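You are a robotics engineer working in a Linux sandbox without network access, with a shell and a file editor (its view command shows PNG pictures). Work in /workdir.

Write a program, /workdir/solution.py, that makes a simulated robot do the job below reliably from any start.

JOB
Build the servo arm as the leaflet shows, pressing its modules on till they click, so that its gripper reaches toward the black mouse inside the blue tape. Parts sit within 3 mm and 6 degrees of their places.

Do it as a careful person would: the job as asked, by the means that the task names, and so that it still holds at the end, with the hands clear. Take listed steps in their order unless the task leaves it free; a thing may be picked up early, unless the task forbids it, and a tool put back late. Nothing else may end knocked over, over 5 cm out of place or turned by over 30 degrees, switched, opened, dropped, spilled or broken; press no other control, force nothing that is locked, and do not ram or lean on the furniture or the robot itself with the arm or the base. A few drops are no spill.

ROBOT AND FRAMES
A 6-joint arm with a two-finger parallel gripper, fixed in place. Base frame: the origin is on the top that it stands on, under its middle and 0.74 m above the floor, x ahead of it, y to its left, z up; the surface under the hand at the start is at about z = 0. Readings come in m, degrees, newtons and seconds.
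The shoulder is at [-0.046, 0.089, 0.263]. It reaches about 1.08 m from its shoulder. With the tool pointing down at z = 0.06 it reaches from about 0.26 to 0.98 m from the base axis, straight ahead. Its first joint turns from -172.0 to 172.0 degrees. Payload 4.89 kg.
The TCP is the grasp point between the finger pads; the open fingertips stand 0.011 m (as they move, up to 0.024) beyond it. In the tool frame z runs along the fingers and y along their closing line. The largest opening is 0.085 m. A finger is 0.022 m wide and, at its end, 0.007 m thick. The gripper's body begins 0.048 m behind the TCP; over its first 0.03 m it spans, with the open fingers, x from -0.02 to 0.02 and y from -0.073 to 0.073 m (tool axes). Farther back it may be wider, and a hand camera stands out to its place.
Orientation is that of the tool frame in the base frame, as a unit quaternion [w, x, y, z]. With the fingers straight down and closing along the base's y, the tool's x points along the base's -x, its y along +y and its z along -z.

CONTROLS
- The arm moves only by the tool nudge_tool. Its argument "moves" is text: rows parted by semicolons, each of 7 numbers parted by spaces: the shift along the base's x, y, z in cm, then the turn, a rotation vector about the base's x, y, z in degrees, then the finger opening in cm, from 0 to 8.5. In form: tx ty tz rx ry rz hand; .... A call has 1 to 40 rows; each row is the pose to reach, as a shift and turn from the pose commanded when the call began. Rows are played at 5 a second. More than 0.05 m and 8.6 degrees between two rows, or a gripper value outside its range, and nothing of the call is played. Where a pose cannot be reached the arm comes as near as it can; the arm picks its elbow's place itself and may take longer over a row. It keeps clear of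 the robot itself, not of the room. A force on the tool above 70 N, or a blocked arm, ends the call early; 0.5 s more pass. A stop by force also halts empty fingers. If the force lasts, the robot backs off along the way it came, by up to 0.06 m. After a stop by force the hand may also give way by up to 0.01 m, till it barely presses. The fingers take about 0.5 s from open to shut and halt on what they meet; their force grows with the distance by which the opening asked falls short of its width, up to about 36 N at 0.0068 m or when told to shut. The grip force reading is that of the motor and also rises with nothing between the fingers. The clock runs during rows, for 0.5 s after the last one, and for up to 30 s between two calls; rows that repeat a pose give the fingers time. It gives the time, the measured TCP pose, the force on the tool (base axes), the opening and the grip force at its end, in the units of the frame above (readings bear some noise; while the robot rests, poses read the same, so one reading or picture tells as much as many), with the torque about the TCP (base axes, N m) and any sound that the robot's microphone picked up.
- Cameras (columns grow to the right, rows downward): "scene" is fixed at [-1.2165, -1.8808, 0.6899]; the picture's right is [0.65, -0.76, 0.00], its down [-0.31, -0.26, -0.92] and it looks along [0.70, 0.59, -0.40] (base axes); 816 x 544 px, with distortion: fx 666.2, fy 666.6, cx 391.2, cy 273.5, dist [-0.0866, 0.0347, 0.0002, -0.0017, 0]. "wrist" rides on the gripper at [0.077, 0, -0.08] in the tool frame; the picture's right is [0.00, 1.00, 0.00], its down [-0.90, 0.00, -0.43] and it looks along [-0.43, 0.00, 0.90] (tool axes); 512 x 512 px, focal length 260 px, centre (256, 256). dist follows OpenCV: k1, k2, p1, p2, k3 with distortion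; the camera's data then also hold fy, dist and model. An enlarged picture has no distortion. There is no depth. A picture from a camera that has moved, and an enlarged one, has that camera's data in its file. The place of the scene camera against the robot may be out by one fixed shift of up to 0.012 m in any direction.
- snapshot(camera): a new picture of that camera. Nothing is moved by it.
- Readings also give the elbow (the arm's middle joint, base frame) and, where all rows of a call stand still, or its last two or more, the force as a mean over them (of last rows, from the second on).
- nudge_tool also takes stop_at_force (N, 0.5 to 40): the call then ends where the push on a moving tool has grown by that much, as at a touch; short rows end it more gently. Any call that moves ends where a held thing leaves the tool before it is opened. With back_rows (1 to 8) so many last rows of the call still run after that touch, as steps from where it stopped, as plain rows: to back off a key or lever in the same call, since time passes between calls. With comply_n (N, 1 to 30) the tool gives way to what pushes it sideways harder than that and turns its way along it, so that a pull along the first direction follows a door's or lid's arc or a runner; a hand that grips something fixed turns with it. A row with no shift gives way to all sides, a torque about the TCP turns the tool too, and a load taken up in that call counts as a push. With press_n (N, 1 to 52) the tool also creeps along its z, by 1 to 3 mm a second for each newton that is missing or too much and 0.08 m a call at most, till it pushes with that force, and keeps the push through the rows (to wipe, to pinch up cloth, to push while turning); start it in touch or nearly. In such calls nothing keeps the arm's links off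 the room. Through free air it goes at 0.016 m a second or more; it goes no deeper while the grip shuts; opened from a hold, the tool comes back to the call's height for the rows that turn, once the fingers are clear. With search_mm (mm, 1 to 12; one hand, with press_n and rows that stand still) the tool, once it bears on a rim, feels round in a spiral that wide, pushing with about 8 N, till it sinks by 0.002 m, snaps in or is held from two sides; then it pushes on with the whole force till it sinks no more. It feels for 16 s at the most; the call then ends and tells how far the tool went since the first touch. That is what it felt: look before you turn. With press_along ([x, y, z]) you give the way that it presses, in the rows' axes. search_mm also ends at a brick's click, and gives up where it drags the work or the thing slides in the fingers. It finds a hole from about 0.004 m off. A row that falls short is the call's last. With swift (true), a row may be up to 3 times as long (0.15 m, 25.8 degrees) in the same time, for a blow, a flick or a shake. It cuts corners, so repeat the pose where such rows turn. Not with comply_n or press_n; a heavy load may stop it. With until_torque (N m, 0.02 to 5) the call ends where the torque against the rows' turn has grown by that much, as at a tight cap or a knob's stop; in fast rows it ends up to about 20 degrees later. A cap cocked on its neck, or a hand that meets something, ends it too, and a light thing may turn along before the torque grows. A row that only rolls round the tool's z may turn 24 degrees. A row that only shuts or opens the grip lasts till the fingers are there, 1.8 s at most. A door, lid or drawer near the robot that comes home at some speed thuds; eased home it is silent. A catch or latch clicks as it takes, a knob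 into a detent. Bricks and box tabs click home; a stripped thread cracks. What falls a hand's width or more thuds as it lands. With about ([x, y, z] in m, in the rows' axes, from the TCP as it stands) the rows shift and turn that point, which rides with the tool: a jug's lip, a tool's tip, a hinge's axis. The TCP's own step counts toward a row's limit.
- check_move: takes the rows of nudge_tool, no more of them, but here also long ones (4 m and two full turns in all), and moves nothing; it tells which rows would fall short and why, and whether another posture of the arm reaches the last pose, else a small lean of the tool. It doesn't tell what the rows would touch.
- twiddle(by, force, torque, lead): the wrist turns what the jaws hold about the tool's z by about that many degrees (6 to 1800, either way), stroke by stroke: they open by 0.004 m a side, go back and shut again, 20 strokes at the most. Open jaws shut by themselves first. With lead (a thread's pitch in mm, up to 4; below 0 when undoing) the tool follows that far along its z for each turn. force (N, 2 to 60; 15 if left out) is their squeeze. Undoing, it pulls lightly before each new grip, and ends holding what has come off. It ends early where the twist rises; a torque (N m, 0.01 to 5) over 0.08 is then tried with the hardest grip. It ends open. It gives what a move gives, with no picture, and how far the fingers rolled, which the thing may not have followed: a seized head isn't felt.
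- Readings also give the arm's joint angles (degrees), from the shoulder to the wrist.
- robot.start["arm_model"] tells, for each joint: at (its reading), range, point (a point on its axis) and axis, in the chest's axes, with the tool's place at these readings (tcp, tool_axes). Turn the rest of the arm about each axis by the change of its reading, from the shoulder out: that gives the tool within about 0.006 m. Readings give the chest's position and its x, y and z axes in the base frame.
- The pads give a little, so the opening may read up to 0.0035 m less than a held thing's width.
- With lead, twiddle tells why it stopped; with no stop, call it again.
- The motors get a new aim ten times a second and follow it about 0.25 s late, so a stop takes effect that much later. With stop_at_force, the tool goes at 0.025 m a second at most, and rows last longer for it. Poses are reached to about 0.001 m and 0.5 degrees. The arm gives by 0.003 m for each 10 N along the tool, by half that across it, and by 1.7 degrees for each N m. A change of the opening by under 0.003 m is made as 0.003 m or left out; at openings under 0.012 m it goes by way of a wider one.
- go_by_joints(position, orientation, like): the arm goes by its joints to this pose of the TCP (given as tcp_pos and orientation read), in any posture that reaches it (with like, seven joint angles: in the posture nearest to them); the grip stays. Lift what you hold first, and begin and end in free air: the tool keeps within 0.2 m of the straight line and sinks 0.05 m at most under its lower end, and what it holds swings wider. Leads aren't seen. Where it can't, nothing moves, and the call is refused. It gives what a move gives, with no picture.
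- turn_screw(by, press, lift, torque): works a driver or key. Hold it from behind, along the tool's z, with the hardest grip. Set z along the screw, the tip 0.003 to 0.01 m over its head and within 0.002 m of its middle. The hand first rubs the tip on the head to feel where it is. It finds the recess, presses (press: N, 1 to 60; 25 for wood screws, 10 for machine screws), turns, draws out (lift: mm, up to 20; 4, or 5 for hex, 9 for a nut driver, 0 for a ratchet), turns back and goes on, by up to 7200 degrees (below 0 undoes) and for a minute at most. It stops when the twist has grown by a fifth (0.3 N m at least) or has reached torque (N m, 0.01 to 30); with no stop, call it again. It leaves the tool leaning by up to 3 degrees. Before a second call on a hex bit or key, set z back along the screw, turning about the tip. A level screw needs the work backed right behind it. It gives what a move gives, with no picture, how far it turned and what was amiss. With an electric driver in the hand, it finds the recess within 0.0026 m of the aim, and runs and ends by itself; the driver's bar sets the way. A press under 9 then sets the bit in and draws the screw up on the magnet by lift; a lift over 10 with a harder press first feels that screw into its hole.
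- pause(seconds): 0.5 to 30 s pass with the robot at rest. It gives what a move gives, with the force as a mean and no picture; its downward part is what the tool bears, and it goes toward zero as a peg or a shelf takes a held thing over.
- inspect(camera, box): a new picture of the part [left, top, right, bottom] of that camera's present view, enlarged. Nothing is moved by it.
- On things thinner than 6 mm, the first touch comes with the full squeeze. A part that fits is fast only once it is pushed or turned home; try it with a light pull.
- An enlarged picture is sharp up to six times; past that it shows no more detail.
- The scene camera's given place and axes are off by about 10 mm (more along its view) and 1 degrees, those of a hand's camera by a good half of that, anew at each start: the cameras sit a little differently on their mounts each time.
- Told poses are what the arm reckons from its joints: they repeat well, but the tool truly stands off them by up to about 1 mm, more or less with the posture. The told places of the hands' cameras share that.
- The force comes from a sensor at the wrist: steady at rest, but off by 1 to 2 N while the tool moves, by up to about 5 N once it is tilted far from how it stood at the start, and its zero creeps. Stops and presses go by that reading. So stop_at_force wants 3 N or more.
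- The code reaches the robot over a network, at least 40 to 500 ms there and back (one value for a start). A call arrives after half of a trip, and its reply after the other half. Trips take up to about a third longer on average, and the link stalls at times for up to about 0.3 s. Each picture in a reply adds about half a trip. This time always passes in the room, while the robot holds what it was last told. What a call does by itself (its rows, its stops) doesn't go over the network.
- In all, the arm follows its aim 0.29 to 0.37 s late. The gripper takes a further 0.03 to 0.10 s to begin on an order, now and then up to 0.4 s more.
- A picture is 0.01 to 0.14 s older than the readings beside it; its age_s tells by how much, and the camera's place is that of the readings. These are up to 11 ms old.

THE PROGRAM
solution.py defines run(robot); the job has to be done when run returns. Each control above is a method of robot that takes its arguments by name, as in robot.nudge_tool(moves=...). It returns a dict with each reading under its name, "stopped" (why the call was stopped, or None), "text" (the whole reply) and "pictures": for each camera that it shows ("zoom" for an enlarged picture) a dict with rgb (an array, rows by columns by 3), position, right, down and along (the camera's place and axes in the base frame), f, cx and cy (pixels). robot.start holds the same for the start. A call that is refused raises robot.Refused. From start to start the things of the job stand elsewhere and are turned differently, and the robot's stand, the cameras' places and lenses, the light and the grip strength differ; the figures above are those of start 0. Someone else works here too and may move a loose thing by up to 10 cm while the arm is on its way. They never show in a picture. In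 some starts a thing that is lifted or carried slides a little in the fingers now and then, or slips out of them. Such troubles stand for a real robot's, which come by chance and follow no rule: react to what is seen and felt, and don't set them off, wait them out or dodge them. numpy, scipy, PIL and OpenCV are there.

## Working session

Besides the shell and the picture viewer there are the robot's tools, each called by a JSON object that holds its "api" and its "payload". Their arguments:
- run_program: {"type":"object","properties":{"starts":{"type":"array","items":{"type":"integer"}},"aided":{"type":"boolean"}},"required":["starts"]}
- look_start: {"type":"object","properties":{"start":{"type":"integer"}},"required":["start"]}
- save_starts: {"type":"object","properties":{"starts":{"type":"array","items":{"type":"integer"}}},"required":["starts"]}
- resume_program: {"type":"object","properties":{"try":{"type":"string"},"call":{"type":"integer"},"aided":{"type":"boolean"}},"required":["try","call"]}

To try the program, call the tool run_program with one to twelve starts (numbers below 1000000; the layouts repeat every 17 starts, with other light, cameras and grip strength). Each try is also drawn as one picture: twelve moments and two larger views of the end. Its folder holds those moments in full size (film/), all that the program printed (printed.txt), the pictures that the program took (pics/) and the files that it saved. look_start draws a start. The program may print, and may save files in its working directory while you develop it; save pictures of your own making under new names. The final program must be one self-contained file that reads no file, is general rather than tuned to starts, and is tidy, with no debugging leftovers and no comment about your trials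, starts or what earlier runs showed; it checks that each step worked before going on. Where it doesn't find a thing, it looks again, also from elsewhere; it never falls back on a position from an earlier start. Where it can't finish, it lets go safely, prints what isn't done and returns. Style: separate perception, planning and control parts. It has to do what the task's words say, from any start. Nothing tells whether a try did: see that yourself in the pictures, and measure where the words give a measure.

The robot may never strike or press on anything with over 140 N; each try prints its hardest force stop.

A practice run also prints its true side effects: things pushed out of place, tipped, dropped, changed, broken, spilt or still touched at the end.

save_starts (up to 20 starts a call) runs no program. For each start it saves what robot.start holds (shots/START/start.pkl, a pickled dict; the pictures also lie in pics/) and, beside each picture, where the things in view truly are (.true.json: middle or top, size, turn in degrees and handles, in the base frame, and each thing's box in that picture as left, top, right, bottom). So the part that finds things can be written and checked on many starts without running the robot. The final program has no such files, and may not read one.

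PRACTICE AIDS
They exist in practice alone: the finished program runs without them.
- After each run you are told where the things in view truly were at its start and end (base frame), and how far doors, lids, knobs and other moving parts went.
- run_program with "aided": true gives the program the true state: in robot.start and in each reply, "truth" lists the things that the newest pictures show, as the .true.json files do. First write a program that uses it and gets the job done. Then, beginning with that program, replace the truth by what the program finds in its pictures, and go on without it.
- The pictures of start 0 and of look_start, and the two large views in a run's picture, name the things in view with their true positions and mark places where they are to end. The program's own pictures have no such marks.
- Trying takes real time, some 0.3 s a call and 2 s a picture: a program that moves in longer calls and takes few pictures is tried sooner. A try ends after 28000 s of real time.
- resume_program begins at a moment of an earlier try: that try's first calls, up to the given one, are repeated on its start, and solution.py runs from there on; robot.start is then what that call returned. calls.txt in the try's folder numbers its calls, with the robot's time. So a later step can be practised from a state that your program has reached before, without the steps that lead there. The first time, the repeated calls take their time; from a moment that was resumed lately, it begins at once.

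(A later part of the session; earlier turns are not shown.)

```bash
cd /workdir && cat src/37_survey.py src/50_control.py
```

```text
LEAST_MERIT = 0.55


def bare_table(view):
    """For each pixel: whether it shows bare table, and whether it shows anything but the hand."""
    shrink = min(1.0, 290 / view.focal)
    ratios = cv2.resize(view.smooth, None, fx=shrink, fy=shrink, interpolation=cv2.INTER_AREA) / view.lens.table
    found = features(ratios.astype(np.float32))
    busy = ((found[:3] ** 2).sum(0) > 0.2) | ((found[3:] ** 2).sum(0) > 0.1)
    busy = cv2.morphologyEx(busy.astype(np.float32), cv2.MORPH_CLOSE, np.ones((7, 7)))
    return np.dstack([1 - cv2.resize(busy, tuple(view.size)), np.ones(view.size[::-1], np.float32)]) * view.free_of_hand[..., None]


class Relief:
    """How high things may stand on each cell of the table: up to where the views see bare table past them."""

    LEVELS = np.arange(4.0, 280, 8)

    def __init__(self, grid, views):
        self.grid = grid
        masks = [bare_table(view) for view in views]
        standing = np.ones(grid.size[::-1], bool)
        self.height = np.zeros(standing.shape)
        self.hint = np.zeros(standing.shape, bool)
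        for level in self.LEVELS:
            bare, seen = np.moveaxis(sum(grid.raised(level).gather(view, mask) for view, mask in zip(views, masks)), 2, 0)
            standing &= (seen > 0.5) & (bare < np.maximum(0.3 * seen, 0.5))
            self.height[standing] = level + 4
            if level < 120:
                self.hint |= standing | ((seen > 2.5) & (bare < (0.45 if level < 20 else 0.25) * seen))
            if level == self.LEVELS[0]:
                self.bare = (seen > 0.5) & ~standing
        solid = cv2.morphologyEx(self.bare.astype(np.uint8), cv2.MORPH_OPEN, np.ones((9, 9)))
        labels, count = ndimage.label(solid)
        largest = labels == 1 + np.argmax(ndimage.sum(solid, labels, range(1, count + 1))) if count else solid
        self.table = np.zeros(standing.shape, np.uint8)
        if largest.any():
            cv2.fillConvexPoly(self.table, cv2.convexHull(cv2.findNonZero(largest.astype(np.uint8))), 1)

    def under(self, things, margin):
        """The cells under some things, or within a margin of them."""
        mask = np.zeros(self.table.shape, np.uint8)
        for shape, place in things:
            for solid in shape.solids:
                corners = np.round(self.grid.cells(apply(place, solid.points)) * 16).astype(np.int32)
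                cv2.fillConvexPoly(mask, cv2.convexHull(corners), 1, shift=4)
        return ndimage.distance_transform_edt(1 - mask) * self.grid.cell <= margin if mask.any() else mask > 0

    def spots(self, things, spacing=24.0):
        """Points that cover what stands free on the table and is none of the given things."""
        hint = (self.hint & (self.table > 0) & ~self.under(things, 8.0)).astype(np.uint8)
        hint = cv2.morphologyEx(hint, cv2.MORPH_CLOSE, np.ones((4, 4)))
        depth = ndimage.distance_transform_edt(hint) * self.grid.cell
        near_bare = ndimage.distance_transform_edt(~self.bare) * self.grid.cell < 30
        merit = np.where(near_bare & (depth > 5), cv2.GaussianBlur(depth, (0, 0), 1.5), 0)
        found = []
        while merit.any():
            row, column = np.unravel_index(merit.argmax(), merit.shape)
            found.append(self.grid.points(column, row))
            cv2.circle(merit, (int(column), int(row)), int(max(spacing, depth[row, column] + 6) / self.grid.cell), 0, -1)
        return found

    def clutter(self, things):
        """Points on the surface of all that is none of the given things. Wide patches are taken to be flat."""
        unknown = ((self.height > 0) & (self.table > 0) & ~self.under(things, 12.0)).astype(np.uint8)
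        labels, _ = ndimage.label(cv2.morphologyEx(unknown, cv2.MORPH_OPEN, np.ones((4, 4))))
        wide = np.bincount(labels.ravel())[labels] * self.grid.cell ** 2 > 70 ** 2
        filled = self.LEVELS[:, None, None] < np.minimum(self.height, np.where(wide, 40, 120)) * (labels > 0)
        level, row, column = np.nonzero(filled & ~ndimage.binary_erosion(filled, border_value=1))
        return self.grid.points(column, row) + np.outer(self.LEVELS[level] + 4, Z)


def best_views(views, spot, count, margin=30.0):
    """The views that look down on a spot most steeply and show a margin round it."""
    ring = np.add(spot, [margin * heading(a) + (0, 0, 20) for a in range(0, 360, 90)])
    shown = [view.sample(view.free_of_hand, view.pixels(ring)[None]).ravel() * view.holds(view.pixels(ring)) for view in views]
    merits = [unit(view.frame[:3, 3] - spot)[2] + share.mean() - 0.12 * np.linalg.norm(view.frame[:3, 3] - spot) / view.focal
              for view, share in zip(views, shown)]
    return [views[k] for k in np.argsort(merits)[::-1][:count] if shown[k].mean() > 0.7]


def could_be(shape, seen):
    """Whether some features hold the hues and the darkness that a shape needs."""
    materials = {solid.material for solid in shape.solids if solid.material != 'black' or solid is shape.solids[0]}
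    dark, warm, verdant = seen[:3]
    amounts = {'blue': warm < -0.5, 'red': (warm > 0.4) & (verdant < -0.15), 'green': verdant > 0.25,
               'wood': warm > 0.5, 'gloss': dark > 0.5, 'black': dark > 0.3}
    return all(amounts[material].sum() >= 4 for material in materials & amounts.keys())


def recognise(kinds, spots, views, known):
    """Finds standing things at some spots. The kinds map names to (shape, period); gives the poses by name."""
    guesses = {name: [] for name in kinds}
    for spot in spots:
        chosen = best_views(views, spot, 2)
        for name, (shape, period) in kinds.items():
            if chosen and could_be(shape, features_on(Grid.about(pose(spot), shape.radius + 20, 2.0), chosen[0])[0]):
                attitudes = all_yaws(rests(shape)[0], period, 15 if shape.radius < 70 else 10)
                guesses[name].append(max(match(chosen, shape, attitudes, spot, max(20, shape.radius / 2)), key=score))
    polished = [(*polish(shape, period, place, best_views(views, foot(shape, place), 4), known), name)
                for name, (shape, period) in kinds.items() for place in best_guesses(guesses[name], 3)]
    found = {}
    for merit, place, name in sorted(polished, key=score, reverse=True):
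        taken = [(kinds[other][0], there) for other, there in found.items()] + known
        if merit > LEAST_MERIT and name not in found and not overlaps(kinds[name][0], place, taken):
            found[name] = place
    return found


def best_guesses(guesses, count):
    """The best few distinct poses out of some (likeness, pose)."""
    chosen = []
    for likeness, place in sorted(guesses, key=score, reverse=True):
        steps = [difference(place, other) for other in chosen]
        if likeness > 0.3 and len(chosen) < count and all(shift > 8 or angle > 25 for shift, angle in steps):
            chosen.append(place)
    return chosen


def seek(part, views, spot, reach, others, board):
    """Finds a part within reach of a spot, in any attitude, on the table or on the board: (merit, pose)."""
    shape, guesses = part.shape, []
    for level, rest in itertools.product((0, DECK), rests(shape, part.period)):
        attitudes = all_yaws(rest, part.period if rest[2, 2] > 0.9 else 360, 15 if shape.radius < 70 else 10)
        if level == 0 or BOARD.gap(apply(inverse(board), [spot]))[0] < 1.4 * reach:
            found = match(views[-3:], shape, attitudes, np.r_[spot[:2], board[2, 3] + level], reach, others, 2.5)
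            guesses += [(likeness, place) for likeness, place in found
                        if (level > 0) == (np.abs(apply(inverse(board) @ place, shape.middle)[:2]) < BOARD.high[:2]).all()]
    polished = [polish(shape, part.period, place, best_views(views, foot(shape, place), 4), others)
                for place in best_guesses(guesses, 8)]
    return max([(merit + 0.03 * (place[2, 2] > 0.9), place) for merit, place in polished
                if not overlaps(shape, place, others, 8.0)] + [(0.0, None)], key=score)


def overlaps(shape, place, things, depth=2.0):
    own = apply(place, surface(shape))
    return any(other.gap(apply(inverse(there), own)).min() < -depth for other, there in things
               if np.linalg.norm(apply(there, other.middle) - apply(place, shape.middle)) < other.radius + shape.radius)


def find_leaflets(views, board):
    """Finds the sloping sheets behind the board: the planes on which their print looks alike from all views."""
    low, ridge = LEAFLET.low[1], LEAFLET.points[LEAFLET.points[:, 2].argmax()]
    slope = np.degrees(np.arctan2(ridge[2], ridge[1] - low))
    greys = [np.log(view.smooth.mean(2) + 10) for view in views]
    prints = [np.dstack([np.tanh(5 * (cv2.GaussianBlur(grey, (0, 0), view.focal / 220) - cv2.GaussianBlur(grey, (0, 0), view.focal / 50))),
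                         np.ones_like(grey)]) * view.free_of_hand[..., None] for view, grey in zip(views, greys)]
    cell, width = 5.0, int((LEAFLET.high[0] - LEAFLET.low[0]) / 5.0)
    tries = []
    for yaw, foot in itertools.product(np.arange(-8, 9, 2), np.arange(120, 380, 5)):
        base = board @ pose((0, foot, 0), yaw=yaw)
        grid = Grid(base @ pose((-1000, 0, 0), turn((slope, 0, 0))), cell, (340, 36))
        laid = np.array([grid.gather(view, image) for view, image in zip(views, prints)])
        count = laid[..., 1].sum(0)
        agreed = (laid[..., 0].sum(0) ** 2 - (laid[..., 0] ** 2).sum(0)) / (count * (count - 1) + 4)
        profile = np.convolve(np.sqrt(np.maximum(agreed.mean(0), 0)), np.ones(width) / width, 'same')
        for column in np.flatnonzero(profile == ndimage.maximum_filter(profile, width)):
            tries.append((profile[column], base @ pose((column * cell - 1000, -low, 0))))
    found = []
    for merit, place in sorted(tries, key=score, reverse=True):
        if merit > 0.19 and all(abs((inverse(other) @ place)[0, 3]) > 0.9 * width * cell for other in found):
            near = sorted(views, key=lambda view: np.linalg.norm((view.frame - place)[:2, 3]))[:12]
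            place = fit_pose(LEAFLET, place, near, (0.01, 4, 0.2, 0.05, 0.05, 1.5), (8, 5, 3), axes=place[:3, :3]).place
            slid = [place @ pose((shift, 0, 0)) for shift in np.arange(-30, 31, 2.0)]
            found.append(max(slid, key=lambda there: np.nanmean([support(view, LEAFLET, there) for view in near] + [0])))
    return found


# ======================================================================================
# Control
# ======================================================================================

GIVE = 0.37                 # mm by which the arm yields to each newton along the tool


class Trouble(Exception):
    """A step did not go as planned."""


class Arm:
    """Moves the tool and takes pictures."""

    def __init__(self, robot):
        self.robot = robot
        self.lens = Lens()
        self.opening = FULL_OPENING         # as last asked for
        self.camera_offsets = []
        self.sounds = []
        self.note(robot.start)
        self.aim = self.tool

    def note(self, reply):
        w, x, y, z = reply['orientation']
        self.tool = pose(np.array(reply['tcp_pos']) * 1000, Rotation.from_quat([x, y, z, w]).as_matrix())
        self.width = reply['width'] * 1000
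        self.force = np.array(reply['ft_force'])
        self.torque = np.array(reply['ft_torque'])
        return self.listen(reply)

    def listen(self, reply):
        for line in reply.get('text', '').splitlines():
            if line.startswith('heard'):
                self.sounds += re.findall('[a-z]+', line)[1:]
        return reply

    def clicked(self):
        return 'snap' in self.sounds or 'click' in self.sounds

    def rows(self, tools):
        """Poses as the text of rows."""
        rows, spin = [], np.zeros(3)
        for tool in tools:
            short = turn_of(tool[:3, :3] @ self.aim[:3, :3].T)
            spin = min((short, short - 360 * unit(short)), key=lambda way: np.linalg.norm(way - spin))
            rows.append(np.r_[(tool[:3, 3] - self.aim[:3, 3]) / 10, spin, self.opening / 10])
        return '; '.join(' '.join(f'{value:.3f}' for value in row) for row in rows)

    def can_follow(self, tools):
        """Asks the robot whether it could go through the poses."""
        some = tools[::-1][::len(tools) // 40 + 1][::-1]
        return 'fall short' not in self.robot.check_move(moves=self.rows(some))['text']

    def play(self, tools, opening=None, **options):
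        """Plays poses as rows, in one call."""
        self.opening = self.opening if opening is None else float(np.clip(opening, 0, FULL_OPENING))
        reply = self.note(self.robot.nudge_tool(moves=self.rows(tools), **options))
        if 'press_n' in options:
            self.aim = self.tool @ pose((0, 0, -GIVE * self.force @ self.tool[:3, 2]))
        elif reply['stopped'] or difference(tools[-1], self.tool)[0] > 2:
            self.aim = shifted(self.tool, -GIVE * self.force * (np.linalg.norm(self.force) > 4))
        else:
            self.aim = blend(tools[-1], self.tool, 0.5)
        return reply

    def follow(self, tools, opening=None, speed=1.0):
        """Goes through the poses, starting and ending gently."""
        rows = pace([self.aim] + list(tools), speed)
        rows += [rows[-1]] * 2
        for first in range(0, len(rows), 40):
            reply = self.play(rows[first:first + 40], opening)
            if reply['stopped']:
                raise Trouble(f"the arm stopped on its way: {reply['stopped']}")
        if difference(rows[-1], self.tool)[0] > 2:
            self.play(straight(self.aim, rows[-1])[:38] + [rows[-1]] * 2)
        if difference(rows[-1], self.tool)[0] > 5:
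            raise Trouble('the arm fell short of its aim')

    def move(self, tool, opening=None, speed=1.0):
        self.follow(straight(self.aim, tool), opening, speed)

    def feel(self, tool, force, spacing=5.0):
        """Goes straight to a pose unless the tool meets something; tells whether it did."""
        rows = straight(self.aim, tool, spacing)
        return bool(self.play(rows[:39] + [rows[:39][-1]], stop_at_force=force)['stopped'])

    def ease(self):
        """Takes the push off the tool."""
        for _ in range(3):
            if -self.force @ self.tool[:3, 2] < 3:
                break
            self.play([self.tool] * 3)

    def fingers(self, opening, rows=3):
        return self.play([self.aim] * rows, opening)

    def view(self, points=None, pad=1.25, window=None):
        """A picture; enlarged on the given points or window, if any."""
        if points is not None:
            whole = self.robot.start['pictures']['wrist']
            pixels = View(whole, self.tool, self.width, self.lens).pixels(points)
            side = whole['rgb'].shape[0]
            low, high = np.clip(pixels.min(0), 0, side), np.clip(pixels.max(0), 0, side)
            size = int(np.clip((high - low).max() * pad, side / 5, side - 2))
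            left, top = np.clip((low + high - size) / 2, 0, side - size)
            window = (left, top, left + size, top + size)
        if window is None:
            picture = self.listen(self.robot.snapshot(camera='wrist'))['pictures']['wrist']
        else:
            picture = self.listen(self.robot.inspect(camera='wrist', box=[int(v) for v in window]))['pictures']['zoom']
        axes = Rotation.from_matrix(np.c_[picture['right'], picture['down'], picture['along']]).as_matrix()
        told = pose(np.array(picture['position']) * 1000, axes) @ inverse(TOLD_MOUNT)
        self.camera_offsets.append(told[:3, 3] - self.tool[:3, 3])
        told = shifted(told, -np.mean(self.camera_offsets, axis=0))
        return View(picture, blend(self.tool, told, 0.5), self.width, self.lens)


def blend(first, second, share):
    step = turn_of(second[:3, :3] @ first[:3, :3].T)
    return pose(first[:3, 3] + share * (second - first)[:3, 3], turn(step * share) @ first[:3, :3])


def pace(tools, speed):
    """Rows along a path, within the limits of a row and slower at both ends."""
    efforts = [max(shift / 44, spin / 8) / speed for shift, spin in map(difference, tools, tools[1:])]
    marks = np.r_[0, np.cumsum(efforts)] + np.arange(len(tools)) * 1e-9
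    count = int(np.ceil(marks[-1] + 1.2))
    steps = np.minimum(np.minimum(np.arange(1, count + 1), np.arange(count, 0, -1)) * 0.4, 1)
    while steps.sum() < marks[-1]:
        steps = np.insert(steps, len(steps) // 2, 1.0)
    places = np.interp(np.cumsum(steps) / steps.sum() * marks[-1], marks, np.arange(len(tools)))
    return [blend(tools[min(int(at), len(tools) - 2)], tools[min(int(at), len(tools) - 2) + 1],
                  at - min(int(at), len(tools) - 2)) for at in places]
```

```bash
cd /workdir && cat src/40_planning.py
```

```text
# ======================================================================================
# Planning
# ======================================================================================

HOVER = 60.0                # how far before a grasp the hand stops to look


class Kinematics:
    """The arm's joint angles and links for a tool pose, with the elbow up and the wrist down."""

    def __init__(self, start):
        model = start['arm_model']
        points, axes = np.array(model['point']) * 1000, np.array(model['axis'])
        side = axes[1]
        self.shoulder = np.array(start['chest position']) * 1000 + points[0]
        self.offset = (points[6] - points[0]) @ side
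        self.upper, self.fore = (np.linalg.norm(np.cross(points[b] - points[a], side)) for a, b in ((1, 3), (3, 4)))
        self.wrist = abs((points[6] - points[4]) @ axes[5])
        self.hand = (np.array(model['tcp']) * 1000 - points[5]) @ axes[6]
        self.limits = np.delete(np.array(model['range']), 2, axis=0) + [3, -3]
        self.limits[1, 0] = -13         # the elbow stays out of the space behind the robot
        self.limits[2] = (9, 157)
        self.limits[4] = (25, 155)

    def solve(self, tool):
        """Joint angles and the links as (end, end, radius); None where the pose is out of reach."""
        along = tool[:3, 2]
        centre = tool[:3, 3] - self.hand * along
        x, y, _ = centre - self.shoulder
        if np.hypot(x, y) < self.offset + 12:
            return None
        swing = np.degrees(np.arctan2(y, x) - np.arcsin(self.offset / np.hypot(x, y)))
        ahead, side = heading(swing), heading(swing + 90)
        stub = unit(np.array([-along[2] * side[1], along[2] * side[0], along[0] * side[1] - along[1] * side[0]]))
        knuckle = centre - self.wrist * stub
        out, up = (knuckle - self.shoulder) @ ahead, knuckle[2] - self.shoulder[2]
        cosine = (out ** 2 + up ** 2 - self.upper ** 2 - self.fore ** 2) / (2 * self.upper * self.fore)
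        if abs(cosine) > 1:
            return None
        bend = np.arccos(cosine)
        lean = np.arctan2(out, up) - np.arctan2(self.fore * np.sin(bend), self.upper + self.fore * cosine)
        pitch = lean + bend - np.arctan2(-stub[2], stub @ ahead)
        roll = np.arctan2(tool[:3, 1] @ stub, -tool[:3, 0] @ stub)
        joints = np.r_[swing, np.degrees([lean, bend, pitch, np.arccos(np.clip(along @ side, -1, 1)), roll])]
        if (joints < self.limits[:, 0]).any() or (joints > self.limits[:, 1]).any():
            return None
        elbow = self.shoulder + self.upper * (ahead * np.sin(lean) + np.array(Z) * np.cos(lean))
        aside = self.offset * side
        links = [(self.shoulder + aside, elbow + aside, 62), (elbow, elbow + aside, 62), (elbow, knuckle - aside, 50),
                 (knuckle - aside - 20 * side, knuckle, 46), (knuckle - 25 * stub, centre, 44),
                 (centre - 25 * along, centre + 90 * along, 44)]
        return joints, links

    def reaches(self, tool):
        return self.solve(tool) is not None

    def roll(self, tool):
        return self.solve(tool)[0][5]

    def bearing(self, point):
        return np.degrees(np.arctan2(point[1] - self.shoulder[1], point[0] - self.shoulder[0]))

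    def coordinates(self, tool):
        """Bearing, radius, height, lean (x, y) and yaw; the yaw follows the last joint's winding."""
        x, y, _ = tool[:3, 3] - self.shoulder
        along = tool[:3, 2]
        lean = unit([along[1], -along[0], 0]) * np.degrees(np.arccos(np.clip(-along[2], -1, 1)))
        bearing, yaw = np.degrees(np.arctan2(y, x)), yaw_of(turn(-lean) @ tool[:3, :3] @ DOWNWARD)
        solved = self.solve(tool)
        wound = solved[0][0] - solved[0][5] if solved else bearing
        return np.array([bearing, np.hypot(x, y), tool[2, 3], lean[0], lean[1], wound + wrap(yaw - wound)])

    def tool_at(self, values):
        bearing, radius, height, lean_x, lean_y, yaw = values
        place = np.r_[self.shoulder[:2] + radius * heading(bearing)[:2], height]
        return pose(place, turn((lean_x, lean_y, 0)) @ turn((0, 0, yaw)) @ DOWNWARD)


@dataclass
class Scene:
    """What the robot knows of the table."""
    table: float                                    # the height below which nothing may go
    board: np.ndarray = None
    wall: np.ndarray = None                         # a frame whose y axis points out of the free space
    ground: np.ndarray = None                       # the sides of a region that surely is table
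    loose: dict = field(default_factory=dict)       # name of a part: its pose
    built: dict = field(default_factory=dict)       # name of a part: its pose on the board
    fixtures: list = field(default_factory=list)    # (shape, pose)
    clutter: np.ndarray = field(default_factory=lambda: np.zeros((0, 3)))
    barred: list = field(default_factory=list)      # poses of the tool that it could not get to

    def structure(self):
        """The board and the parts on it as (shape, pose) in the board's frame."""
        return [(BOARD, np.eye(4))] + [(PARTS[name].shape, place) for name, place in self.built.items()]

    def assembly(self):
        """The same as one shape."""
        return Shape(*[Solid(solid.material, apply(place, solid.points))
                       for shape, place in self.structure() for solid in shape.solids])

    def things(self, without=None):
        """All known things as (shape, pose)."""
        found = [(PARTS[name].shape, place) for name, place in self.loose.items() if name != without] + self.fixtures
        if self.board is not None:
            found += [(shape, self.board @ place) for shape, place in self.structure()]
        return found

    def around(self, point, distance, without=None):
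        """The known things that come within about a distance of a point, seen from above."""
        return [(shape, place) for shape, place in self.things(without)
                if np.linalg.norm((apply(place, shape.middle) - point)[:2]) < distance + shape.radius]

    def cloud(self, without=None):
        return np.concatenate([apply(place, surface(shape)) for shape, place in self.things(without)] + [self.clutter])

    def before(self, name):
        """The scene as it will be when it is a part's turn."""
        done = list(PARTS)[:list(PARTS).index(name)]
        return replace(self, built={**{other: pose(PARTS[other].seat) for other in done}, **self.built},
                       loose={other: place for other, place in self.loose.items() if other not in done})

    def enclose(self):
        """Bounds the free space by the leaflets' backs, and takes what lies between the known things for table."""
        corners = np.concatenate([apply(place, shape.corners) for shape, place in self.things()])
        self.wall = self.board @ pose((0, max(apply(inverse(self.board), corners)[:, 1].max(), 380), 0))
        feet = np.concatenate([apply(place, shape.corners) for shape, place in self.things() if shape is not LEAFLET])
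        self.ground = ConvexHull(feet[:, :2]).equations

    def bars(self, tool):
        return any(shift < 12 and angle < 8 for shift, angle in (difference(tool, other) for other in self.barred))


def box_gaps(boxes, points):
    """The least distance from each box to some points."""
    if not len(points):
        return np.full(len(boxes), np.inf)
    outside = np.maximum(boxes[:, None, 0] - points, points - boxes[:, None, 1])
    return (np.sqrt((np.maximum(outside, 0) ** 2).sum(2)) + np.minimum(outside.max(2), 0)).min(1)


CORNERS = np.array(list(itertools.product((0, 1), repeat=3)))


def box_corners(boxes, frame):
    return apply(frame, boxes[:, CORNERS, np.arange(3)])


def lowest(boxes, frame):
    return box_corners(boxes, frame)[..., 2].min()


@dataclass
class Load:
    """A part in the fingers."""
    name: str
    pinch: Pinch
    hold: np.ndarray        # the part's pose in the tool's frame

    @property
    def shape(self):
        return PARTS[self.name].shape


class Space:
    """Tells how far the hand, its load and the arm keep from the things on the table."""

    def __init__(self, kinematics, scene, without=None):
        self.kinematics, self.scene, self.table = kinematics, scene, scene.table
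        self.points = scene.cloud(without)
        tall = self.points[self.points[:, 2] > 45]
        self.tall = tall[np.unique(np.round(tall / 10), axis=0, return_index=True)[1]]

    def near(self, boxes, frame, within):
        local = apply(inverse(frame), self.points)
        close = ((local > boxes[:, 0].min(0) - within) & (local < boxes[:, 1].max(0) + within)).all(1)
        return min(box_gaps(boxes, local[close]).min(), within)

    def room(self, tool, opening, load=None, within=30.0):
        """The least gap, counted up to a limit; below zero where the pose is blocked or out of reach."""
        solved = self.kinematics.solve(tool)
        if solved is None:
            return -100.0
        boxes = hand_boxes(opening)
        if lowest(boxes[:2], tool) < self.table + 1.2:
            return -100.0
        gap = min(self.near(boxes[:6], tool, within), self.near(boxes[6:], tool, within),
                  lowest(boxes[4:], tool) - self.table)
        if self.scene.wall is not None:
            gap = min(gap, -box_corners(boxes, inverse(self.scene.wall) @ tool)[..., 1].max())
        for first, second, radius in solved[1][2:]:
            gap = min(gap, min(first[2], second[2]) - radius - self.table)
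        for first, second, radius in solved[1]:
            if len(self.tall) and min(first[2], second[2]) - radius - within < self.tall[:, 2].max():
                share = np.clip((self.tall - first) @ (second - first) / ((second - first) ** 2).sum(), 0, 1)
                nearest = np.linalg.norm(self.tall - first - share[:, None] * (second - first), axis=1).min()
                gap = min(gap, nearest - radius - 6)
        if load is not None:
            gap = min(gap, self.near(load.shape.bounds, tool @ load.hold, within))
        return gap

    def room_along(self, tools, opening, load=None, needed=-99.0):
        least = np.inf
        for tool in tools:
            least = min(least, self.room(tool, opening, load))
            if least < needed:
                break
        return least


def straight(first, second, spacing=20.0):
    """Poses on the straight way between two poses, without the first."""
    shift, spin = second[:3, 3] - first[:3, 3], turn_of(second[:3, :3] @ first[:3, :3].T)
    count = int(max(np.linalg.norm(shift) / spacing, np.linalg.norm(spin) / 6)) + 1
    return [pose(first[:3, 3] + shift * k / count, turn(spin * k / count) @ first[:3, :3]) for k in range(1, count + 1)]


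def arc(kinematics, first, second, height):
    """Poses that rise to a height, swing over and sink again; lower where the reach demands it."""
    start, goal = kinematics.coordinates(first), kinematics.coordinates(second)
    change = goal - start
    length = np.hypot(np.radians(change[0]) * max(start[1], goal[1]), change[1])
    count = int(max(length / 22, (abs(change[5]) + np.hypot(*change[3:5])) / 6)) + 1
    corners = []
    for share in np.linspace(0, 1, count + 1):
        values = start + share * change
        for level in np.r_[np.arange(height, min(start[2], goal[2]), -12.0), values[2]]:
            tool = kinematics.tool_at(np.r_[values[:2], level, values[3:]])
            if kinematics.reaches(tool):
                corners.append(tool)
                break
        else:
            return None
    corners = [first] + corners + [second]
    return [tool for a, b in zip(corners, corners[1:]) if max(difference(a, b)) > 0.01 for tool in straight(a, b, 25)] or [second]


def routes(space, first, second, opening, load=None, cruise=0.0, margin=22.0):
    """Ways between two poses: those that keep a margin, the lowest first, and then the roomiest of the others."""
    ends = min(space.room(first, opening, load), space.room(second, opening, load))
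    needed = min(margin, ends - 1.5)
    least, tight = min(3.0, needed - 1), []
    for height in max(first[2, 3], second[2, 3], cruise) + np.array([0, 25, 50, 80, 115, 150, 200, 260, 330]):
        tools = arc(space.kinematics, first, second, height)
        if tools is None:
            continue
        between = [tool for tool in tools if min(np.linalg.norm((tool - end)[:2, 3]) for end in (first, second)) > 35]
        room = space.room_along(tools, opening, load, least)
        if room >= needed and space.room_along(between, opening, load, margin) >= margin:
            yield tools
        elif room > least:
            tight.append((room - height / 100, tools))
    yield from (tools for _, tools in sorted(tight, key=score, reverse=True))


def attitude(yaw, toward=0.0, lean=0.0):
    """The tool's axes: turned by a yaw, and leaning so that the fingers point toward a bearing."""
    return turn(heading(toward - 90) * lean) @ turn((0, 0, yaw)) @ DOWNWARD


def viewpoints(space, lens, spot, distance, yaw, lean):
    """Free poses from which the camera sees a spot along the fingers.

    Those come first that are nearest to a wished yaw and lean (outward, leftward), both from the spot's bearing.
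    """
    bearing = space.kinematics.bearing(spot)
    options = itertools.product((0, 50, -50, 100, -100, 180), range(-40, 41, 10), (-20, 0, 20), (0, 90))
    for spin, outward, leftward, farther in sorted(
            options, key=lambda o: abs(o[0]) / 4 + np.hypot(o[1] - lean[0], o[2] - lean[1]) + o[3] / 5):
        slant = np.hypot(outward, leftward)
        axes = attitude(bearing + yaw + spin, bearing + np.degrees(np.arctan2(leftward, outward)), slant)
        away = (distance + farther) / np.cos(np.radians(slant)) ** 0.7
        tool = pose(spot - axes[:, 2] * away - axes @ lens.mount[:3, 3], axes)
        if space.room(tool, FULL_OPENING) >= 20:
            yield tool


def pinch_pose(pinch, place, flip, lean=0.0, slide=0.0):
    """The tool's pose for a pinch on a part; None unless the fingers would close about level."""
    closing = place[:3, :3] @ np.array(pinch.closing, float) * flip
    if abs(closing[2]) > 0.4:
        return None
    along = turn(closing * lean) @ unit(-np.array(Z) + closing * closing[2])
    frame = pose(apply(place, pinch.point), np.c_[np.cross(closing, along), closing, along])
    return frame @ pose((slide, 0, pinch.depth - tip_reach(pinch.width)))


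@dataclass
class Pick:
    """How to take a part: the tool's pose, the opening on the way in, and the gap that leaves."""
    load: Load
    tool: np.ndarray
    opening: float
    room: float

    @property
    def hover(self):
        return self.tool @ pose((0, 0, -HOVER))


def plan_pick(space, name, place, pinch, tool):
    """The best opening for taking a part with the tool at a pose; None if the hand has no room."""
    if tool is None or not space.kinematics.reaches(tool) or space.scene.bars(tool):
        return None
    own = apply(inverse(tool) @ place, surface(PARTS[name].shape))
    best = None
    for extra in (18, 12, 8, 5):
        opening = min(pinch.width + extra, FULL_OPENING)
        swept = hand_boxes(opening)
        swept[:, 0, 2] -= HOVER
        self_gap = min(box_gaps(swept, own).min(), box_gaps(hand_boxes(pinch.width)[2:], own).min() + 1.5)
        if self_gap < 1.5:
            continue
        way = [tool @ pose((0, 0, -back)) for back in (0, 15, 35, HOVER)]
        room = min(space.room_along(way, opening, needed=1.0), space.room(tool, pinch.width), extra / 2)
        if room > 1.0 and (best is None or room > best.room):
            best = Pick(Load(name, pinch, inverse(tool) @ place), tool, opening, room)
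        if room >= extra / 2:
            break
    return best


def plan_seating(space, name, place):
    """Takes and seats a standing part with the tool upright: (pick, the part's pose on the board), or None."""
    part, scene, options = PARTS[name], space.scene, []
    if place[2, 2] < 0.98:
        return None
    turnable = part.period < 180
    for rank, pinch in enumerate(pinch for pinch in part.pinches if pinch.seats):
        for spin, flip in [(a, 1) for a in np.arange(0, 360, part.period)] if turnable else [(0, 1), (0, -1)]:
            start = place @ pose(yaw=spin)
            pick = plan_pick(space, name, start, pinch, pinch_pose(pinch, start, flip))
            if pick is None:
                continue
            for end_spin in [spin] if part.shape.words else np.arange(0, 360, max(part.period, 90)):
                seat = pose(part.seat, yaw=end_spin)
                tool = scene.board @ seat @ inverse(pick.load.hold)
                room = space.room_along([shifted(tool, (0, 0, up)) for up in (0, 20, 50)], pinch.width + 8, needed=0.8)
                if room < 0.8 or scene.bars(tool):
                    continue
                rolls = np.array([space.kinematics.roll(pick.tool), space.kinematics.roll(tool)])
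                cost = abs(rolls[0] - rolls[1]) / 200 + np.maximum(abs(rolls) - 160, 0).sum() / 2
                cost -= min(pick.room, 7) + 0.5 * min(room, 4) + 0.1 * space.room(shifted(tool, (0, 0, 45)), pinch.width + 8)
                cost += 1.5 * rank * (len(part.pinches) < 8) + max(abs(rolls[1]) - 100, 0) * part.keyed_unseen
                options.append((cost, pick, seat))
    return min(options, key=score)[1:] if options else None


def any_picks(space, name, place, leans):
    """All ways to take a part with the tool leaning about the fingers' closing line: (cost, pick)."""
    part, found = PARTS[name], []
    level = max(foot(part.shape, place)[2], space.table)
    spins = np.arange(0, 180, part.period) if part.period < 180 and place[2, 2] > 0.98 else (0,)
    for pinch, spin, flip, lean in itertools.product(part.pinches, spins, (1, -1), leans):
        start = place @ pose(yaw=spin)
        tool = pinch_pose(pinch, start, flip, lean)
        if tool is None:
            continue
        needed = max(0.0, level + 2.2 - lowest(hand_boxes(pinch.width)[:2], tool))
        for lift in (needed, needed + 3):
            pick = plan_pick(space, name, start, pinch, shifted(tool, (0, 0, lift))) if lift < 9 else None
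            if pick:
                lever = np.linalg.norm((apply(start, pinch.point) - apply(start, part.shape.middle))[:2])
                found.append((abs(lean) / 12 + lift / 4 + lever / 15 - min(pick.room, 7) - pinch.seats, pick))
    return sorted(found, key=score)


def free_spots(space, shape, near, count=24):
    """Spots on the table with room for a shape; best are the roomy ones near a point and in easy reach."""
    scene = space.scene
    spots = Grid.about(scene.board, 640, 20.0).all_points().reshape(-1, 3)
    spots = spots[(spots[:, :2] @ scene.ground[:, :2].T + scene.ground[:, 2]).max(1) < 0]
    clear = KDTree(space.points[:, :2]).query(spots[:, :2])[0] - (shape.high - shape.low)[:2].min() / 2
    radius = np.linalg.norm((spots - space.kinematics.shoulder)[:, :2], axis=1)
    cost = np.linalg.norm(spots - near, axis=1) / 90 - np.minimum(clear, 65) / 9 + np.maximum(abs(radius - 620) - 230, 0) / 25
    chosen = []
    for spot in spots[clear > 18][np.argsort(cost[clear > 18])]:
        if len(chosen) < count and all(np.linalg.norm(spot - other) > 45 for other in chosen):
            chosen.append(spot)
    return chosen


def plan_transfer(space, name, place, rest, accept):
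    """Takes a part in any way and lays it down elsewhere in a rest pose: (pick, new pose), or None."""
    shape = PARTS[name].shape
    picks = []
    for _, pick in any_picks(space, name, place, (0, 10, -10, 20, -20, 30, -30, 37, -37, 45, -45, 53, -53, 60, -60)):
        tool = shifted(rest @ inverse(pick.load.hold), (0, 0, space.table))
        boxes = hand_boxes(pick.load.pinch.width)
        if tool[2, 2] < -0.45 and abs(tool[2, 1]) < 0.2 and lowest(boxes[:2], tool) > space.table + 1.5 \
                and lowest(boxes[4:], tool) > space.table + 4:
            picks.append(pick)
    refused = set()
    for pick, (number, spot) in itertools.product(picks[:8], enumerate(free_spots(space, shape, foot(shape, place)))):
        options = []
        for yaw in range(0, 360, 30):
            goal = pose(spot, yaw=yaw) @ rest
            tool = goal @ inverse(pick.load.hold)
            if (number, yaw) in refused or space.scene.bars(tool) or space.near(shape.bounds, goal, 30) < 18:
                continue
            way = [tool @ pose((0, 0, -back)) for back in (0, 30, HOVER)] + [shifted(tool, (0, 0, 30))]
            if space.room_along(way, pick.load.pinch.width + 12, needed=4) >= 4:
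                spun = abs(space.kinematics.roll(tool) - space.kinematics.roll(pick.tool))
                options.append((spun / 15 - space.near(shape.bounds, goal, 50), yaw, goal))
        for _, yaw, goal in sorted(options, key=score):
            if accept(goal):
                return pick, goal
            refused.add((number, yaw))
    return None


def easy_to_seat(space, name, place):
    plan = plan_seating(space, name, place)
    return plan is not None and plan[0].room >= 4 and space.room(plan[0].hover, plan[0].opening) >= 15


def plan_remedy(kinematics, scene, name):
    """A transfer that brings a part to where it can be seated from, or at least nearer to standing."""
    part, place = PARTS[name], scene.loose[name]
    now, then = Space(kinematics, scene, name), Space(kinematics, scene.before(name), name)
    upright, *fallen = rests(part.shape)
    plan = plan_transfer(now, name, place, upright, functools.partial(easy_to_seat, then, name))
    if plan or place[2, 2] > 0.9:
        return plan
    for rest in sorted(fallen, key=lambda rest: -rest[2, 2]):
        if rest[2, 2] > place[2, 2] - 0.2:
            plan = plan_transfer(now, name, place, rest, lambda goal: len(any_picks(now, name, goal, (40, -40))) >= 4)
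            if plan:
                return plan
    return None


def plan_push(space, name, place):
    """The tool's pose with its shut fingertips on top of a part, over its socket; None if there is no room."""
    part = PARTS[name]
    above = np.r_[part.mate[:2], part.shape.high[2] + 10]
    top = above - np.array(Z) * part.shape.cast(above, -np.array([Z], float))[0][0]
    own, options = apply(place, surface(part.shape)), []
    for yaw in range(0, 360, 90):
        tool = place @ pose(top, attitude(yaw)) @ pose((0, 0, -tip_reach(0)))
        proud = -box_gaps(hand_boxes(0), apply(inverse(tool), own)).min()
        room = space.room_along([shifted(tool, (0, 0, up)) for up in (0, 30)], 0)
        if room > 2 and proud < 0.6:
            options.append((room - abs(space.kinematics.roll(tool)) / 30, tool))
    return max(options, key=score)[1] if options else None
```

```bash
cd /workdir && cat src/60_job.py
```

```text
class Scout:
    """Moves the hand about, and keeps the scene up to date from what its camera sees."""

    AHEAD = (120, 0, 392, 272)      # the part of the picture that looks along the fingers

    def __init__(self, robot):
        self.arm = Arm(robot)
        self.kinematics = Kinematics(robot.start)
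        self.scene = Scene(table=LEAFLET.high[2])
        self.load = None

    def space(self, without=None):
        return Space(self.kinematics, self.scene, without)

    def go(self, tool, opening=None, then=()):
        """Travels to a pose, if there is a free way to it and the arm can go on to the poses after it."""
        arm = self.arm
        cruise = 0 if self.load else self.scene.table + 175
        for way in itertools.islice(routes(self.space(), arm.aim, tool, max(opening or 0, arm.width), self.load, cruise), 3):
            if arm.can_follow(way + list(then)):
                arm.follow(way, opening)
                return True
        return False

    def face(self, spot, distance, yaw=0, lean=(0, 0)):
        """Brings the camera over a spot; tells whether it could."""
        tools = viewpoints(self.space(), self.arm.lens, spot, distance, yaw, lean)
        return any(self.go(tool, FULL_OPENING) for tool in itertools.islice(tools, 6))

    def look_round(self, spot, distance, radius, wishes):
        """Enlarged views of the table round a spot, one for each wished yaw and lean."""
        ring = np.add(spot, [radius * heading(angle) for angle in range(0, 360, 30)])
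        return [self.arm.view(ring, 1.1) for yaw, lean in wishes if self.face(spot, distance, yaw, lean)]

    def find_board(self):
        """Finds the board, and with it the camera's true place on the hand."""
        arm, kinematics = self.arm, self.kinematics
        start = kinematics.coordinates(arm.aim)
        arm.move(kinematics.tool_at([start[0], max(start[1], 465), max(start[2], 380), *start[3:]]), FULL_OPENING)
        for bearing in (0, 35, -35, 70, -70):
            if not self.go(kinematics.tool_at([bearing, 465, 420, 0, 0, bearing])):
                continue
            view = arm.view()
            arm.lens.table = table_colour([view])
            board = find_board(view, kinematics.shoulder * (1, 1, 0) + 600 * heading(bearing))
            if board is None:
                continue
            wishes = ((0, (0, 0)), (0, (20, 0)), (70, (0, 20)), (130, (10, 0)), (-70, (-10, -20)), (-150, (0, 0)))
            views = [arm.view(apply(board, BOARD.points)) for yaw, lean in wishes if self.face(board[:3, 3], 440, yaw, lean)]
            if len(views) >= 4:
                rough = guess_mount(arm.lens, views, [fit_board(board, view).place for view in views])
                found = calibrate(arm.lens, views, rough)
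                if np.nanmedian(found.support) > 0.6:
                    self.scene.board = pose(found.place[:3, 3], yaw=yaw_of(found.place))
                    return
            arm.lens.mount = TOLD_MOUNT.copy()
        raise Trouble('the base board was not found')

    def sweep(self, columns, rows, distance):
        """A wide and an enlarged view from over each of some points in the board's frame."""
        views = []
        for number, x in enumerate(columns):
            for y in rows[::1 if number % 2 else -1]:
                spot = apply(self.scene.board, (x, y, 0))
                if np.linalg.norm((spot - self.kinematics.shoulder)[:2]) > 170 and self.face(spot, distance, -100 if y > 0 else 100):
                    views += [self.arm.view(), self.arm.view(window=self.AHEAD)]
        return views

    def survey(self):
        """Finds the parts and all else that stands round the board."""
        scene = self.scene
        kinds = {name: (part.shape, part.period) for name, part in PARTS.items()} | {'stand': (STAND, 180)}
        views = self.sweep((-400, -200, 0, 200, 400), (-200, 0, 200), 470)
        self.arm.lens.table = table_colour(views[1::2])
        leaflets = [(LEAFLET, place) for place in find_leaflets(views, scene.board)]
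        found = {}
        for rows in ((), (-100, 100), (-290, 0, 230)):
            views += self.sweep((-500, -300, -100, 100, 300, 440), rows, 430)
            relief = Relief(Grid.about(scene.board, (660, 440), 4.0), views)
            known = [(BOARD, scene.board)] + leaflets + [(kinds[name][0], place) for name, place in found.items()]
            spots = [spot for spot in relief.spots(known) if 170 < np.linalg.norm((spot - self.kinematics.shoulder)[:2]) < 1170]
            found |= recognise({name: kind for name, kind in kinds.items() if name not in found}, spots, views, known)
            if found.keys() >= PARTS.keys():
                break
        scene.table = scene.board[2, 3]
        scene.loose = {name: found[name] for name in PARTS if name in found}
        scene.fixtures = leaflets + [(STAND, place) for name, place in found.items() if name not in PARTS]
        scene.clutter = relief.clutter(scene.things())
        scene.enclose()

    def find_again(self, name):
        """Looks for a part that is not where it was thought to be, first close by and then farther off."""
        part, scene = PARTS[name], self.scene
        spot = np.r_[foot(part.shape, scene.loose[name])[:2], scene.table]
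        yaw = -100 if apply(inverse(scene.board), spot)[1] > 0 else 100
        rounds = [(spot, 150, 340, ((yaw, (0, 0)), (yaw, (20, 0)), (yaw, (0, 20 * np.sign(yaw) * -1)))),
                  (spot, 300, 480, ((yaw, (0, -20)), (yaw, (-10, 0)), (yaw, (10, 20))))]
        rounds += [(apply(scene.board, (x, 0, 0)), 330, 480, ((100, (0, -20)), (-100, (0, 20)), (-100, (20, 0)))) for x in (-280, 280)]
        for middle, reach, distance, wishes in rounds:
            views = self.look_round(middle, distance, reach + 20, wishes)
            merit, place = seek(part, views, middle, reach, scene.around(middle, 1.5 * reach, name), scene.board)
            if merit > LEAST_MERIT + 0.05:
                scene.loose[name] = place
                return
        raise Trouble(f'the {name} was not found')

    def find_board_again(self):
        scene = self.scene
        views = self.look_round(scene.board[:3, 3], 520, 260, ((0, (0, 0)), (70, (0, 20)), (-70, (10, -20))))
        found = refit_board(scene.assembly(), scene.board, views) if views else None
        if found is None or not np.nanmedian(found.support) > 0.5:
            raise Trouble('the base board was not found')
        scene.board = found.place

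    def check(self, name):
        """Looks at a loose part from where the hand is; tells whether it is about where it should be."""
        part, place = PARTS[name], self.scene.loose[name]
        view = self.arm.view(apply(place, part.shape.corners), 1.7)
        merit, seen = examine(part, place, [view], self.scene.around(place[:3, 3], 120, name))
        if merit > LEAST_MERIT:
            self.scene.loose[name] = seen
        return merit > LEAST_MERIT


class Builder(Scout):
    """Takes the parts and builds them in."""

    def __init__(self, robot):
        super().__init__(robot)
        self.in_hand = None         # how the load looked when its hold was last known
        self.unsure = set()         # the parts that have to be looked for

    def holding(self):
        return self.load is not None and self.arm.width > 0.5 * self.load.pinch.width and self.arm.opening == 0

    def take(self, name, planner):
        """Picks a part up as a planner says, and gives the pose planned for it; None if there is no plan."""
        scene = self.scene
        for _ in range(8):
            if 'board' in self.unsure:
                self.find_board_again()
                self.unsure.discard('board')
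            if name in self.unsure:
                self.find_again(name)
                self.unsure.discard(name)
            plan, expected = planner(), scene.loose[name]
            if plan is None:
                return None
            pick, goal = plan
            if not self.go(pick.hover, pick.opening, [pick.tool]):
                scene.barred.append(pick.tool)
            elif not self.check(name):
                self.unsure.add(name)
            else:
                shift, angle = difference(expected, scene.loose[name])
                if shift < 3 and angle < 4:
                    self.grip(pick, scene.loose[name] @ inverse(expected) @ pick.tool)
                    return goal
        raise Trouble(f'the {name} could not be approached')

    def grip(self, pick, tool):
        """Goes down on a part, shuts the fingers, and lifts it."""
        arm, load = self.arm, replace(pick.load)
        place = tool @ load.hold
        arm.move(tool @ pose((0, 0, -35)))
        self.unsure.add(load.name)
        if arm.feel(tool, 7):
            self.scene.barred.append(tool)
            raise Trouble(f'the fingers met something at the {load.name}')
        arm.fingers(0, 4)
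        if not -4.5 < arm.width - load.pinch.width < 2.5:
            arm.fingers(pick.opening)
            raise Trouble(f'the fingers did not close on the {load.name}')
        load.hold = load.hold.copy()
        load.hold[[0, 2], 3] = (inverse(arm.tool) @ place)[[0, 2], 3]
        self.in_hand = fit_hold(load.shape, load.hold, arm.view(apply(place, load.shape.corners), 1.4),
                                self.scene.around(place[:3, 3], 80, load.name))
        self.load = load
        del self.scene.loose[load.name]
        self.unsure.discard(load.name)
        arm.move(shifted(arm.aim, (0, 0, 26)))

    def bring(self, place, height):
        """Carries the load to some height over a pose, and gives a view of it there."""
        arm, load = self.arm, self.load
        end = place @ inverse(load.hold)
        if not self.go(shifted(end, (0, 0, height)), then=[end]):
            self.scene.barred.append(end)
            raise Trouble(f'there is no way to carry the {load.name}')
        if not self.holding():
            raise Trouble(f'the {load.name} slipped out')
        view = arm.view(np.r_[apply(arm.tool @ load.hold, load.shape.corners), apply(place, load.shape.corners)], 1.4)
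        slide = slide_in_hand(load.shape, self.in_hand, view, self.scene.around(place[:3, 3], 150))
        if slide is None:
            raise Trouble(f'the {load.name} has moved far in the fingers')
        load.hold, self.in_hand.place = slide @ load.hold, slide @ self.in_hand.place
        return view

    def let_go(self):
        """Opens the fingers, draws the hand back, and gives the pose in which the load was left."""
        arm, load = self.arm, self.load
        arm.ease()
        place = arm.tool @ load.hold
        arm.fingers(min(load.pinch.width + 9, FULL_OPENING))
        self.load, self.scene.loose[load.name] = None, place
        arm.move(arm.aim @ pose((0, 0, -HOVER)))
        return place

    def put_down(self, place):
        """Lays the load on the table."""
        name = self.load.name
        self.bring(place, 26)
        self.arm.feel(shifted(place @ inverse(self.load.hold), (0, 0, -4)), 4, 2.0)
        self.let_go()
        self.scene.loose[name] = place
        if not self.check(name):
            self.unsure.add(name)

    def aim_at(self, name, seat):
        """Brings the load over its seat, and gives the tool's pose that puts it home."""
        scene, load = self.scene, self.load
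        view = self.bring(scene.board @ seat, PARTS[name].travel + 35)
        found = fit_mate(scene.assembly(), scene.board, apply(seat, PARTS[name].mate), view, [(load.shape, view.tool @ load.hold)])
        shift = difference(found.place, scene.board)[0]
        if found.support[0] < 0.4 or shift > 2.5:
            self.unsure.add('board')
            raise Trouble('the board is not where it was')
        return (found.place if found.support[0] > 0.6 else scene.board) @ seat @ inverse(load.hold)

    def insert(self, part, end):
        """Lowers the load till it has slid on to its seat; tells whether it has."""
        arm = self.arm

        def sunk():
            return arm.tool[2, 3] - end[2, 3] < max(part.travel - 4, 4)

        arm.move(shifted(end, (0, 0, part.travel + 6)), speed=0.5)
        arm.feel(shifted(end, (0, 0, -2 if part.clicks else -4)), 5, 1.5)
        for _ in range(11 * part.keyed_unseen):
            if not sunk():
                arm.play([pose(arm.aim[:3, 3], turn((0, 0, angle)) @ arm.aim[:3, :3]) for angle in (2, 4, 6, 8, 9, 9)], press_n=6)
        if not sunk():
            arm.play([arm.aim] * 5, press_n=10)
        if not sunk() and not part.keyed_unseen:
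            arm.play([arm.aim] * 5, press_n=10, search_mm=3)
        return sunk() or arm.clicked()

    def press(self, end, forces):
        """Presses harder and harder till there is a click, or the tool has sunk too far."""
        arm = self.arm
        for force in forces:
            if not arm.clicked() and arm.tool[2, 3] > end[2, 3] - 3.5:
                arm.play([arm.aim] * 5, press_n=force)
        arm.ease()

    def push_home(self, name):
        """Presses on top of a part with the shut fingertips."""
        arm = self.arm
        end = plan_push(self.space(name), name, self.scene.loose[name])
        if end is not None and self.go(shifted(end, (0, 0, 30)), 0, [end]):
            arm.feel(shifted(end, (0, 0, -2)), 5, 1.5)
            self.press(end, (15, 22, 28, 34))
            arm.move(shifted(end, (0, 0, HOVER)), FULL_OPENING)

    def seat(self, name, seat):
        """Puts the load in its place, presses it home and checks it."""
        arm, scene, part = self.arm, self.scene, PARTS[name]
        for _ in range(3):
            end = self.aim_at(name, seat)
            arm.sounds.clear()
            if self.insert(part, end):
                break
            arm.ease()
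            arm.move(shifted(arm.aim, (0, 0, part.travel + 25)), speed=0.5)
        else:
            raise Trouble(f'the {name} does not go on')
        if part.clicks:
            self.press(end, (12, 18, 22, 26))
        self.let_go()
        scene.loose[name] = scene.board @ seat
        if part.clicks and not arm.clicked():
            self.push_home(name)
        if not (part.clicks and arm.clicked()):
            if not self.check(name):
                self.unsure.add(name)
            shift, angle = difference(scene.board @ seat, scene.loose[name])
            if part.clicks or name in self.unsure or shift > 2.2 or angle > 4:
                raise Trouble(f'the {name} is not home')
        del scene.loose[name]
        scene.built[name] = seat

    def remedy(self, name):
        """Moves a part to where it is easier to take; tells whether that could be done."""
        goal = self.take(name, lambda: plan_remedy(self.kinematics, self.scene, name))
        if goal is not None:
            self.put_down(goal)
        return goal is not None

    def look_ahead(self, name):
        """Before a tall part goes on, moves the later parts that it would put out of reach."""
        if PARTS[name].seat[2] + PARTS[name].shape.high[2] > 130:
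            for later in [other for other in self.scene.loose if other != name]:
                space = Space(self.kinematics, self.scene.before(later), later)
                if not easy_to_seat(space, later, self.scene.loose[later]) and \
                        easy_to_seat(self.space(later), later, self.scene.loose[later]) or \
                        plan_seating(space, later, self.scene.loose[later]) is None:
                    self.remedy(later)

    def recover(self):
        """Gets the hand empty and clear after some trouble."""
        arm, scene, load = self.arm, self.scene, self.load
        arm.play([arm.aim] * 2)
        if self.holding():
            arm.ease()
            arm.move(shifted(arm.aim, (0, 0, 20)), speed=0.5)
            self.set_aside()
        elif load is not None:
            place = arm.tool @ load.hold
            scene.loose[load.name] = shifted(place, (0, 0, scene.table - foot(load.shape, place)[2]))
            self.unsure.add(load.name)
            self.load = None
        else:
            arm.move(arm.aim @ pose((0, 0, -40)), speed=0.5)

    def set_aside(self):
        """Lays the load down on a free spot, as it is turned now, by touch alone."""
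        arm, load, space = self.arm, self.load, self.space()
        place = arm.tool @ load.hold
        under = foot(load.shape, place)
        for spot in free_spots(space, load.shape, under):
            end = shifted(arm.tool, spot - under)
            if space.room(shifted(end, (0, 0, 4)), load.pinch.width + 12, load) > 6 and self.go(shifted(end, (0, 0, 35)), then=[end]):
                arm.feel(shifted(end, (0, 0, -10)), 4, 2.0)
                self.let_go()
                self.unsure.add(load.name)
                return
        raise Trouble(f'there is no room to lay the {load.name} down')

    def build_in(self, name):
        """Builds one part in, trying again after trouble."""
        for _ in range(10):
            try:
                if self.load is not None:
                    self.recover()
                self.look_ahead(name)
                seat = self.take(name, lambda: plan_seating(self.space(name), name, self.scene.loose[name]))
                if seat is not None:
                    return self.seat(name, seat)
                if not self.remedy(name):
                    break
            except Trouble as trouble:
                print(f'{trouble}; trying again')
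                if self.load is None:
                    self.recover()
        raise Trouble(f'the {name} could not be built in')

    def withdraw(self):
        """Ends with the hand empty and well above everything."""
        if self.load is not None:
            self.recover()
        self.face(self.scene.board[:3, 3], 520)


def run(robot):
    builder = Builder(robot)
    try:
        builder.find_board()
        builder.survey()
        for name in PARTS:
            if name not in builder.scene.loose:
                raise Trouble(f'the {name} was not found')
            builder.build_in(name)
    except (Trouble, robot.Refused) as trouble:
        print(f'Stopped: {trouble}.')
    builder.withdraw()
    left = [name for name in PARTS if name not in builder.scene.built]
    print('Not built in: ' + ', '.join(left) if left else 'The servo arm is built.')
```

```bash
cd /workdir && cat runs/018_start0/printed.txt | cut -c1-220 | head -30; echo ------; tail -40 runs/018_start1/printed.txt | cut -c1-200 | head -30; ls runs/018_start0
```

```text
[22 37s]    calibrate [0.95 0.99 0.89 0.95 0.94 0.93] [654.84 169.43   0.68] [-0.06 -0.01 -0.04] mount [ 78.02  -3.84 -81.39] (0.3s)
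[82 118s]    recognise 107 spots, missing ['battery'] (55.5s)
[126 218s]    recognise 60 spots, missing ['battery'] (0.5s)
[194 326s]    recognise 68 spots, missing ['battery'] (0.8s)
[194 326s] surveyed 6070
Stopped: the battery was not found.
[194 326s] withdraw
Not built in: battery, mouse, stop button, controller, base servo, turntable, shoulder servo, upper arm link, elbow servo, forearm, counterweight, wrist servo, gripper, camera
[196 341s] end cpu 90
------
[1168 2316s]    seek counterweight 1.02 [788.95 146.92  -0.04] up [-0. -0.  1.] (2.0s)
[1171 2327s]    examine counterweight 0.49 [-5.12 -5.93 -0.05] [-0.    0.    0.64] (0.1s)
[1171 2327s] find_again counterweight
[1180 2342s]    seek counterweight 1.02 [789.   147.02  -0.14] up [-0. -0.  1.] (2.0s)
[1183 2353s]    examine counterweight 0.51 [-5.46 -6.09 -0.05] [-0.   0.   0.8] (0.1s)
[1183 2353s] find_again counterweight
[1192 2368s]    seek counterweight 1.02 [788.96 147.02  -0.16] up [-0. -0.  1.] (1.7s)
[1195 2378s]    examine counterweight 0.49 [-5.36 -6.03 -0.05] [-0.    0.    0.59] (0.1s)
the counterweight could not be approached; trying again
[1195 2378s] recover
[1197 2382s] find_again counterweight
[1206 2396s]    seek counterweight 1.02 [789.01 146.99  -0.1 ] up [-0. -0.  1.] (2.4s)
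[1209 2408s]    examine counterweight 0.51 [-5.46 -6.14 -0.05] [-0.    0.    0.71] (0.1s)
[1209 2408s] find_again counterweight
[1218 2422s]    seek counterweight 1.02 [789.   147.01  -0.09] up [-0. -0.  1.] (2.2s)
[1221 2433s]    examine counterweight 0.49 [-5.21 -6.03 -0.05] [-0.    0.    0.83] (0.1s)
[1221 2433s] find_again counterweight
[1230 2448s]    seek counterweight 1.02 [788.93 146.87  -0.06] up [-0. -0.  1.] (1.9s)
[1233 2459s]    examine counterweight 0.50 [-5.33 -6.   -0.05] [-0.    0.    0.67] (0.1s)
[1233 2459s] find_again counterweight
[1242 2474s]    seek counterweight 1.02 [789.03 146.92  -0.09] up [-0. -0.  1.] (1.6s)
[1245 2484s]    examine counterweight 0.51 [-5.6  -6.16 -0.05] [-0.    0.    0.64] (0.1s)
[1245 2484s] find_again counterweight
[1254 2499s]    seek counterweight 1.02 [789.   146.95  -0.14] up [-0. -0.  1.] (1.6s)
[1257 2510s]    examine counterweight 0.50 [-5.41 -6.1  -0.05] [-0.    0.    0.86] (0.1s)
[1257 2510s] find_again counterweight
[1266 2524s]    seek counterweight 1.02 [789.17 147.01  -0.16] up [-0. -0.  1.] (1.7s)
[1269 2535s]    examine counterweight 0.50 [-5.49 -6.14 -0.05] [-0.    0.    0.67] (0.1s)
[1269 2535s] find_again counterweight
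[1278 2550s]    seek counterweight 1.02 [788.96 147.07  -0.  ] up [-0. -0.  1.] (1.6s)
calls.txt
film
film.png
log.pkl
pics
printed.txt
solution.py
```

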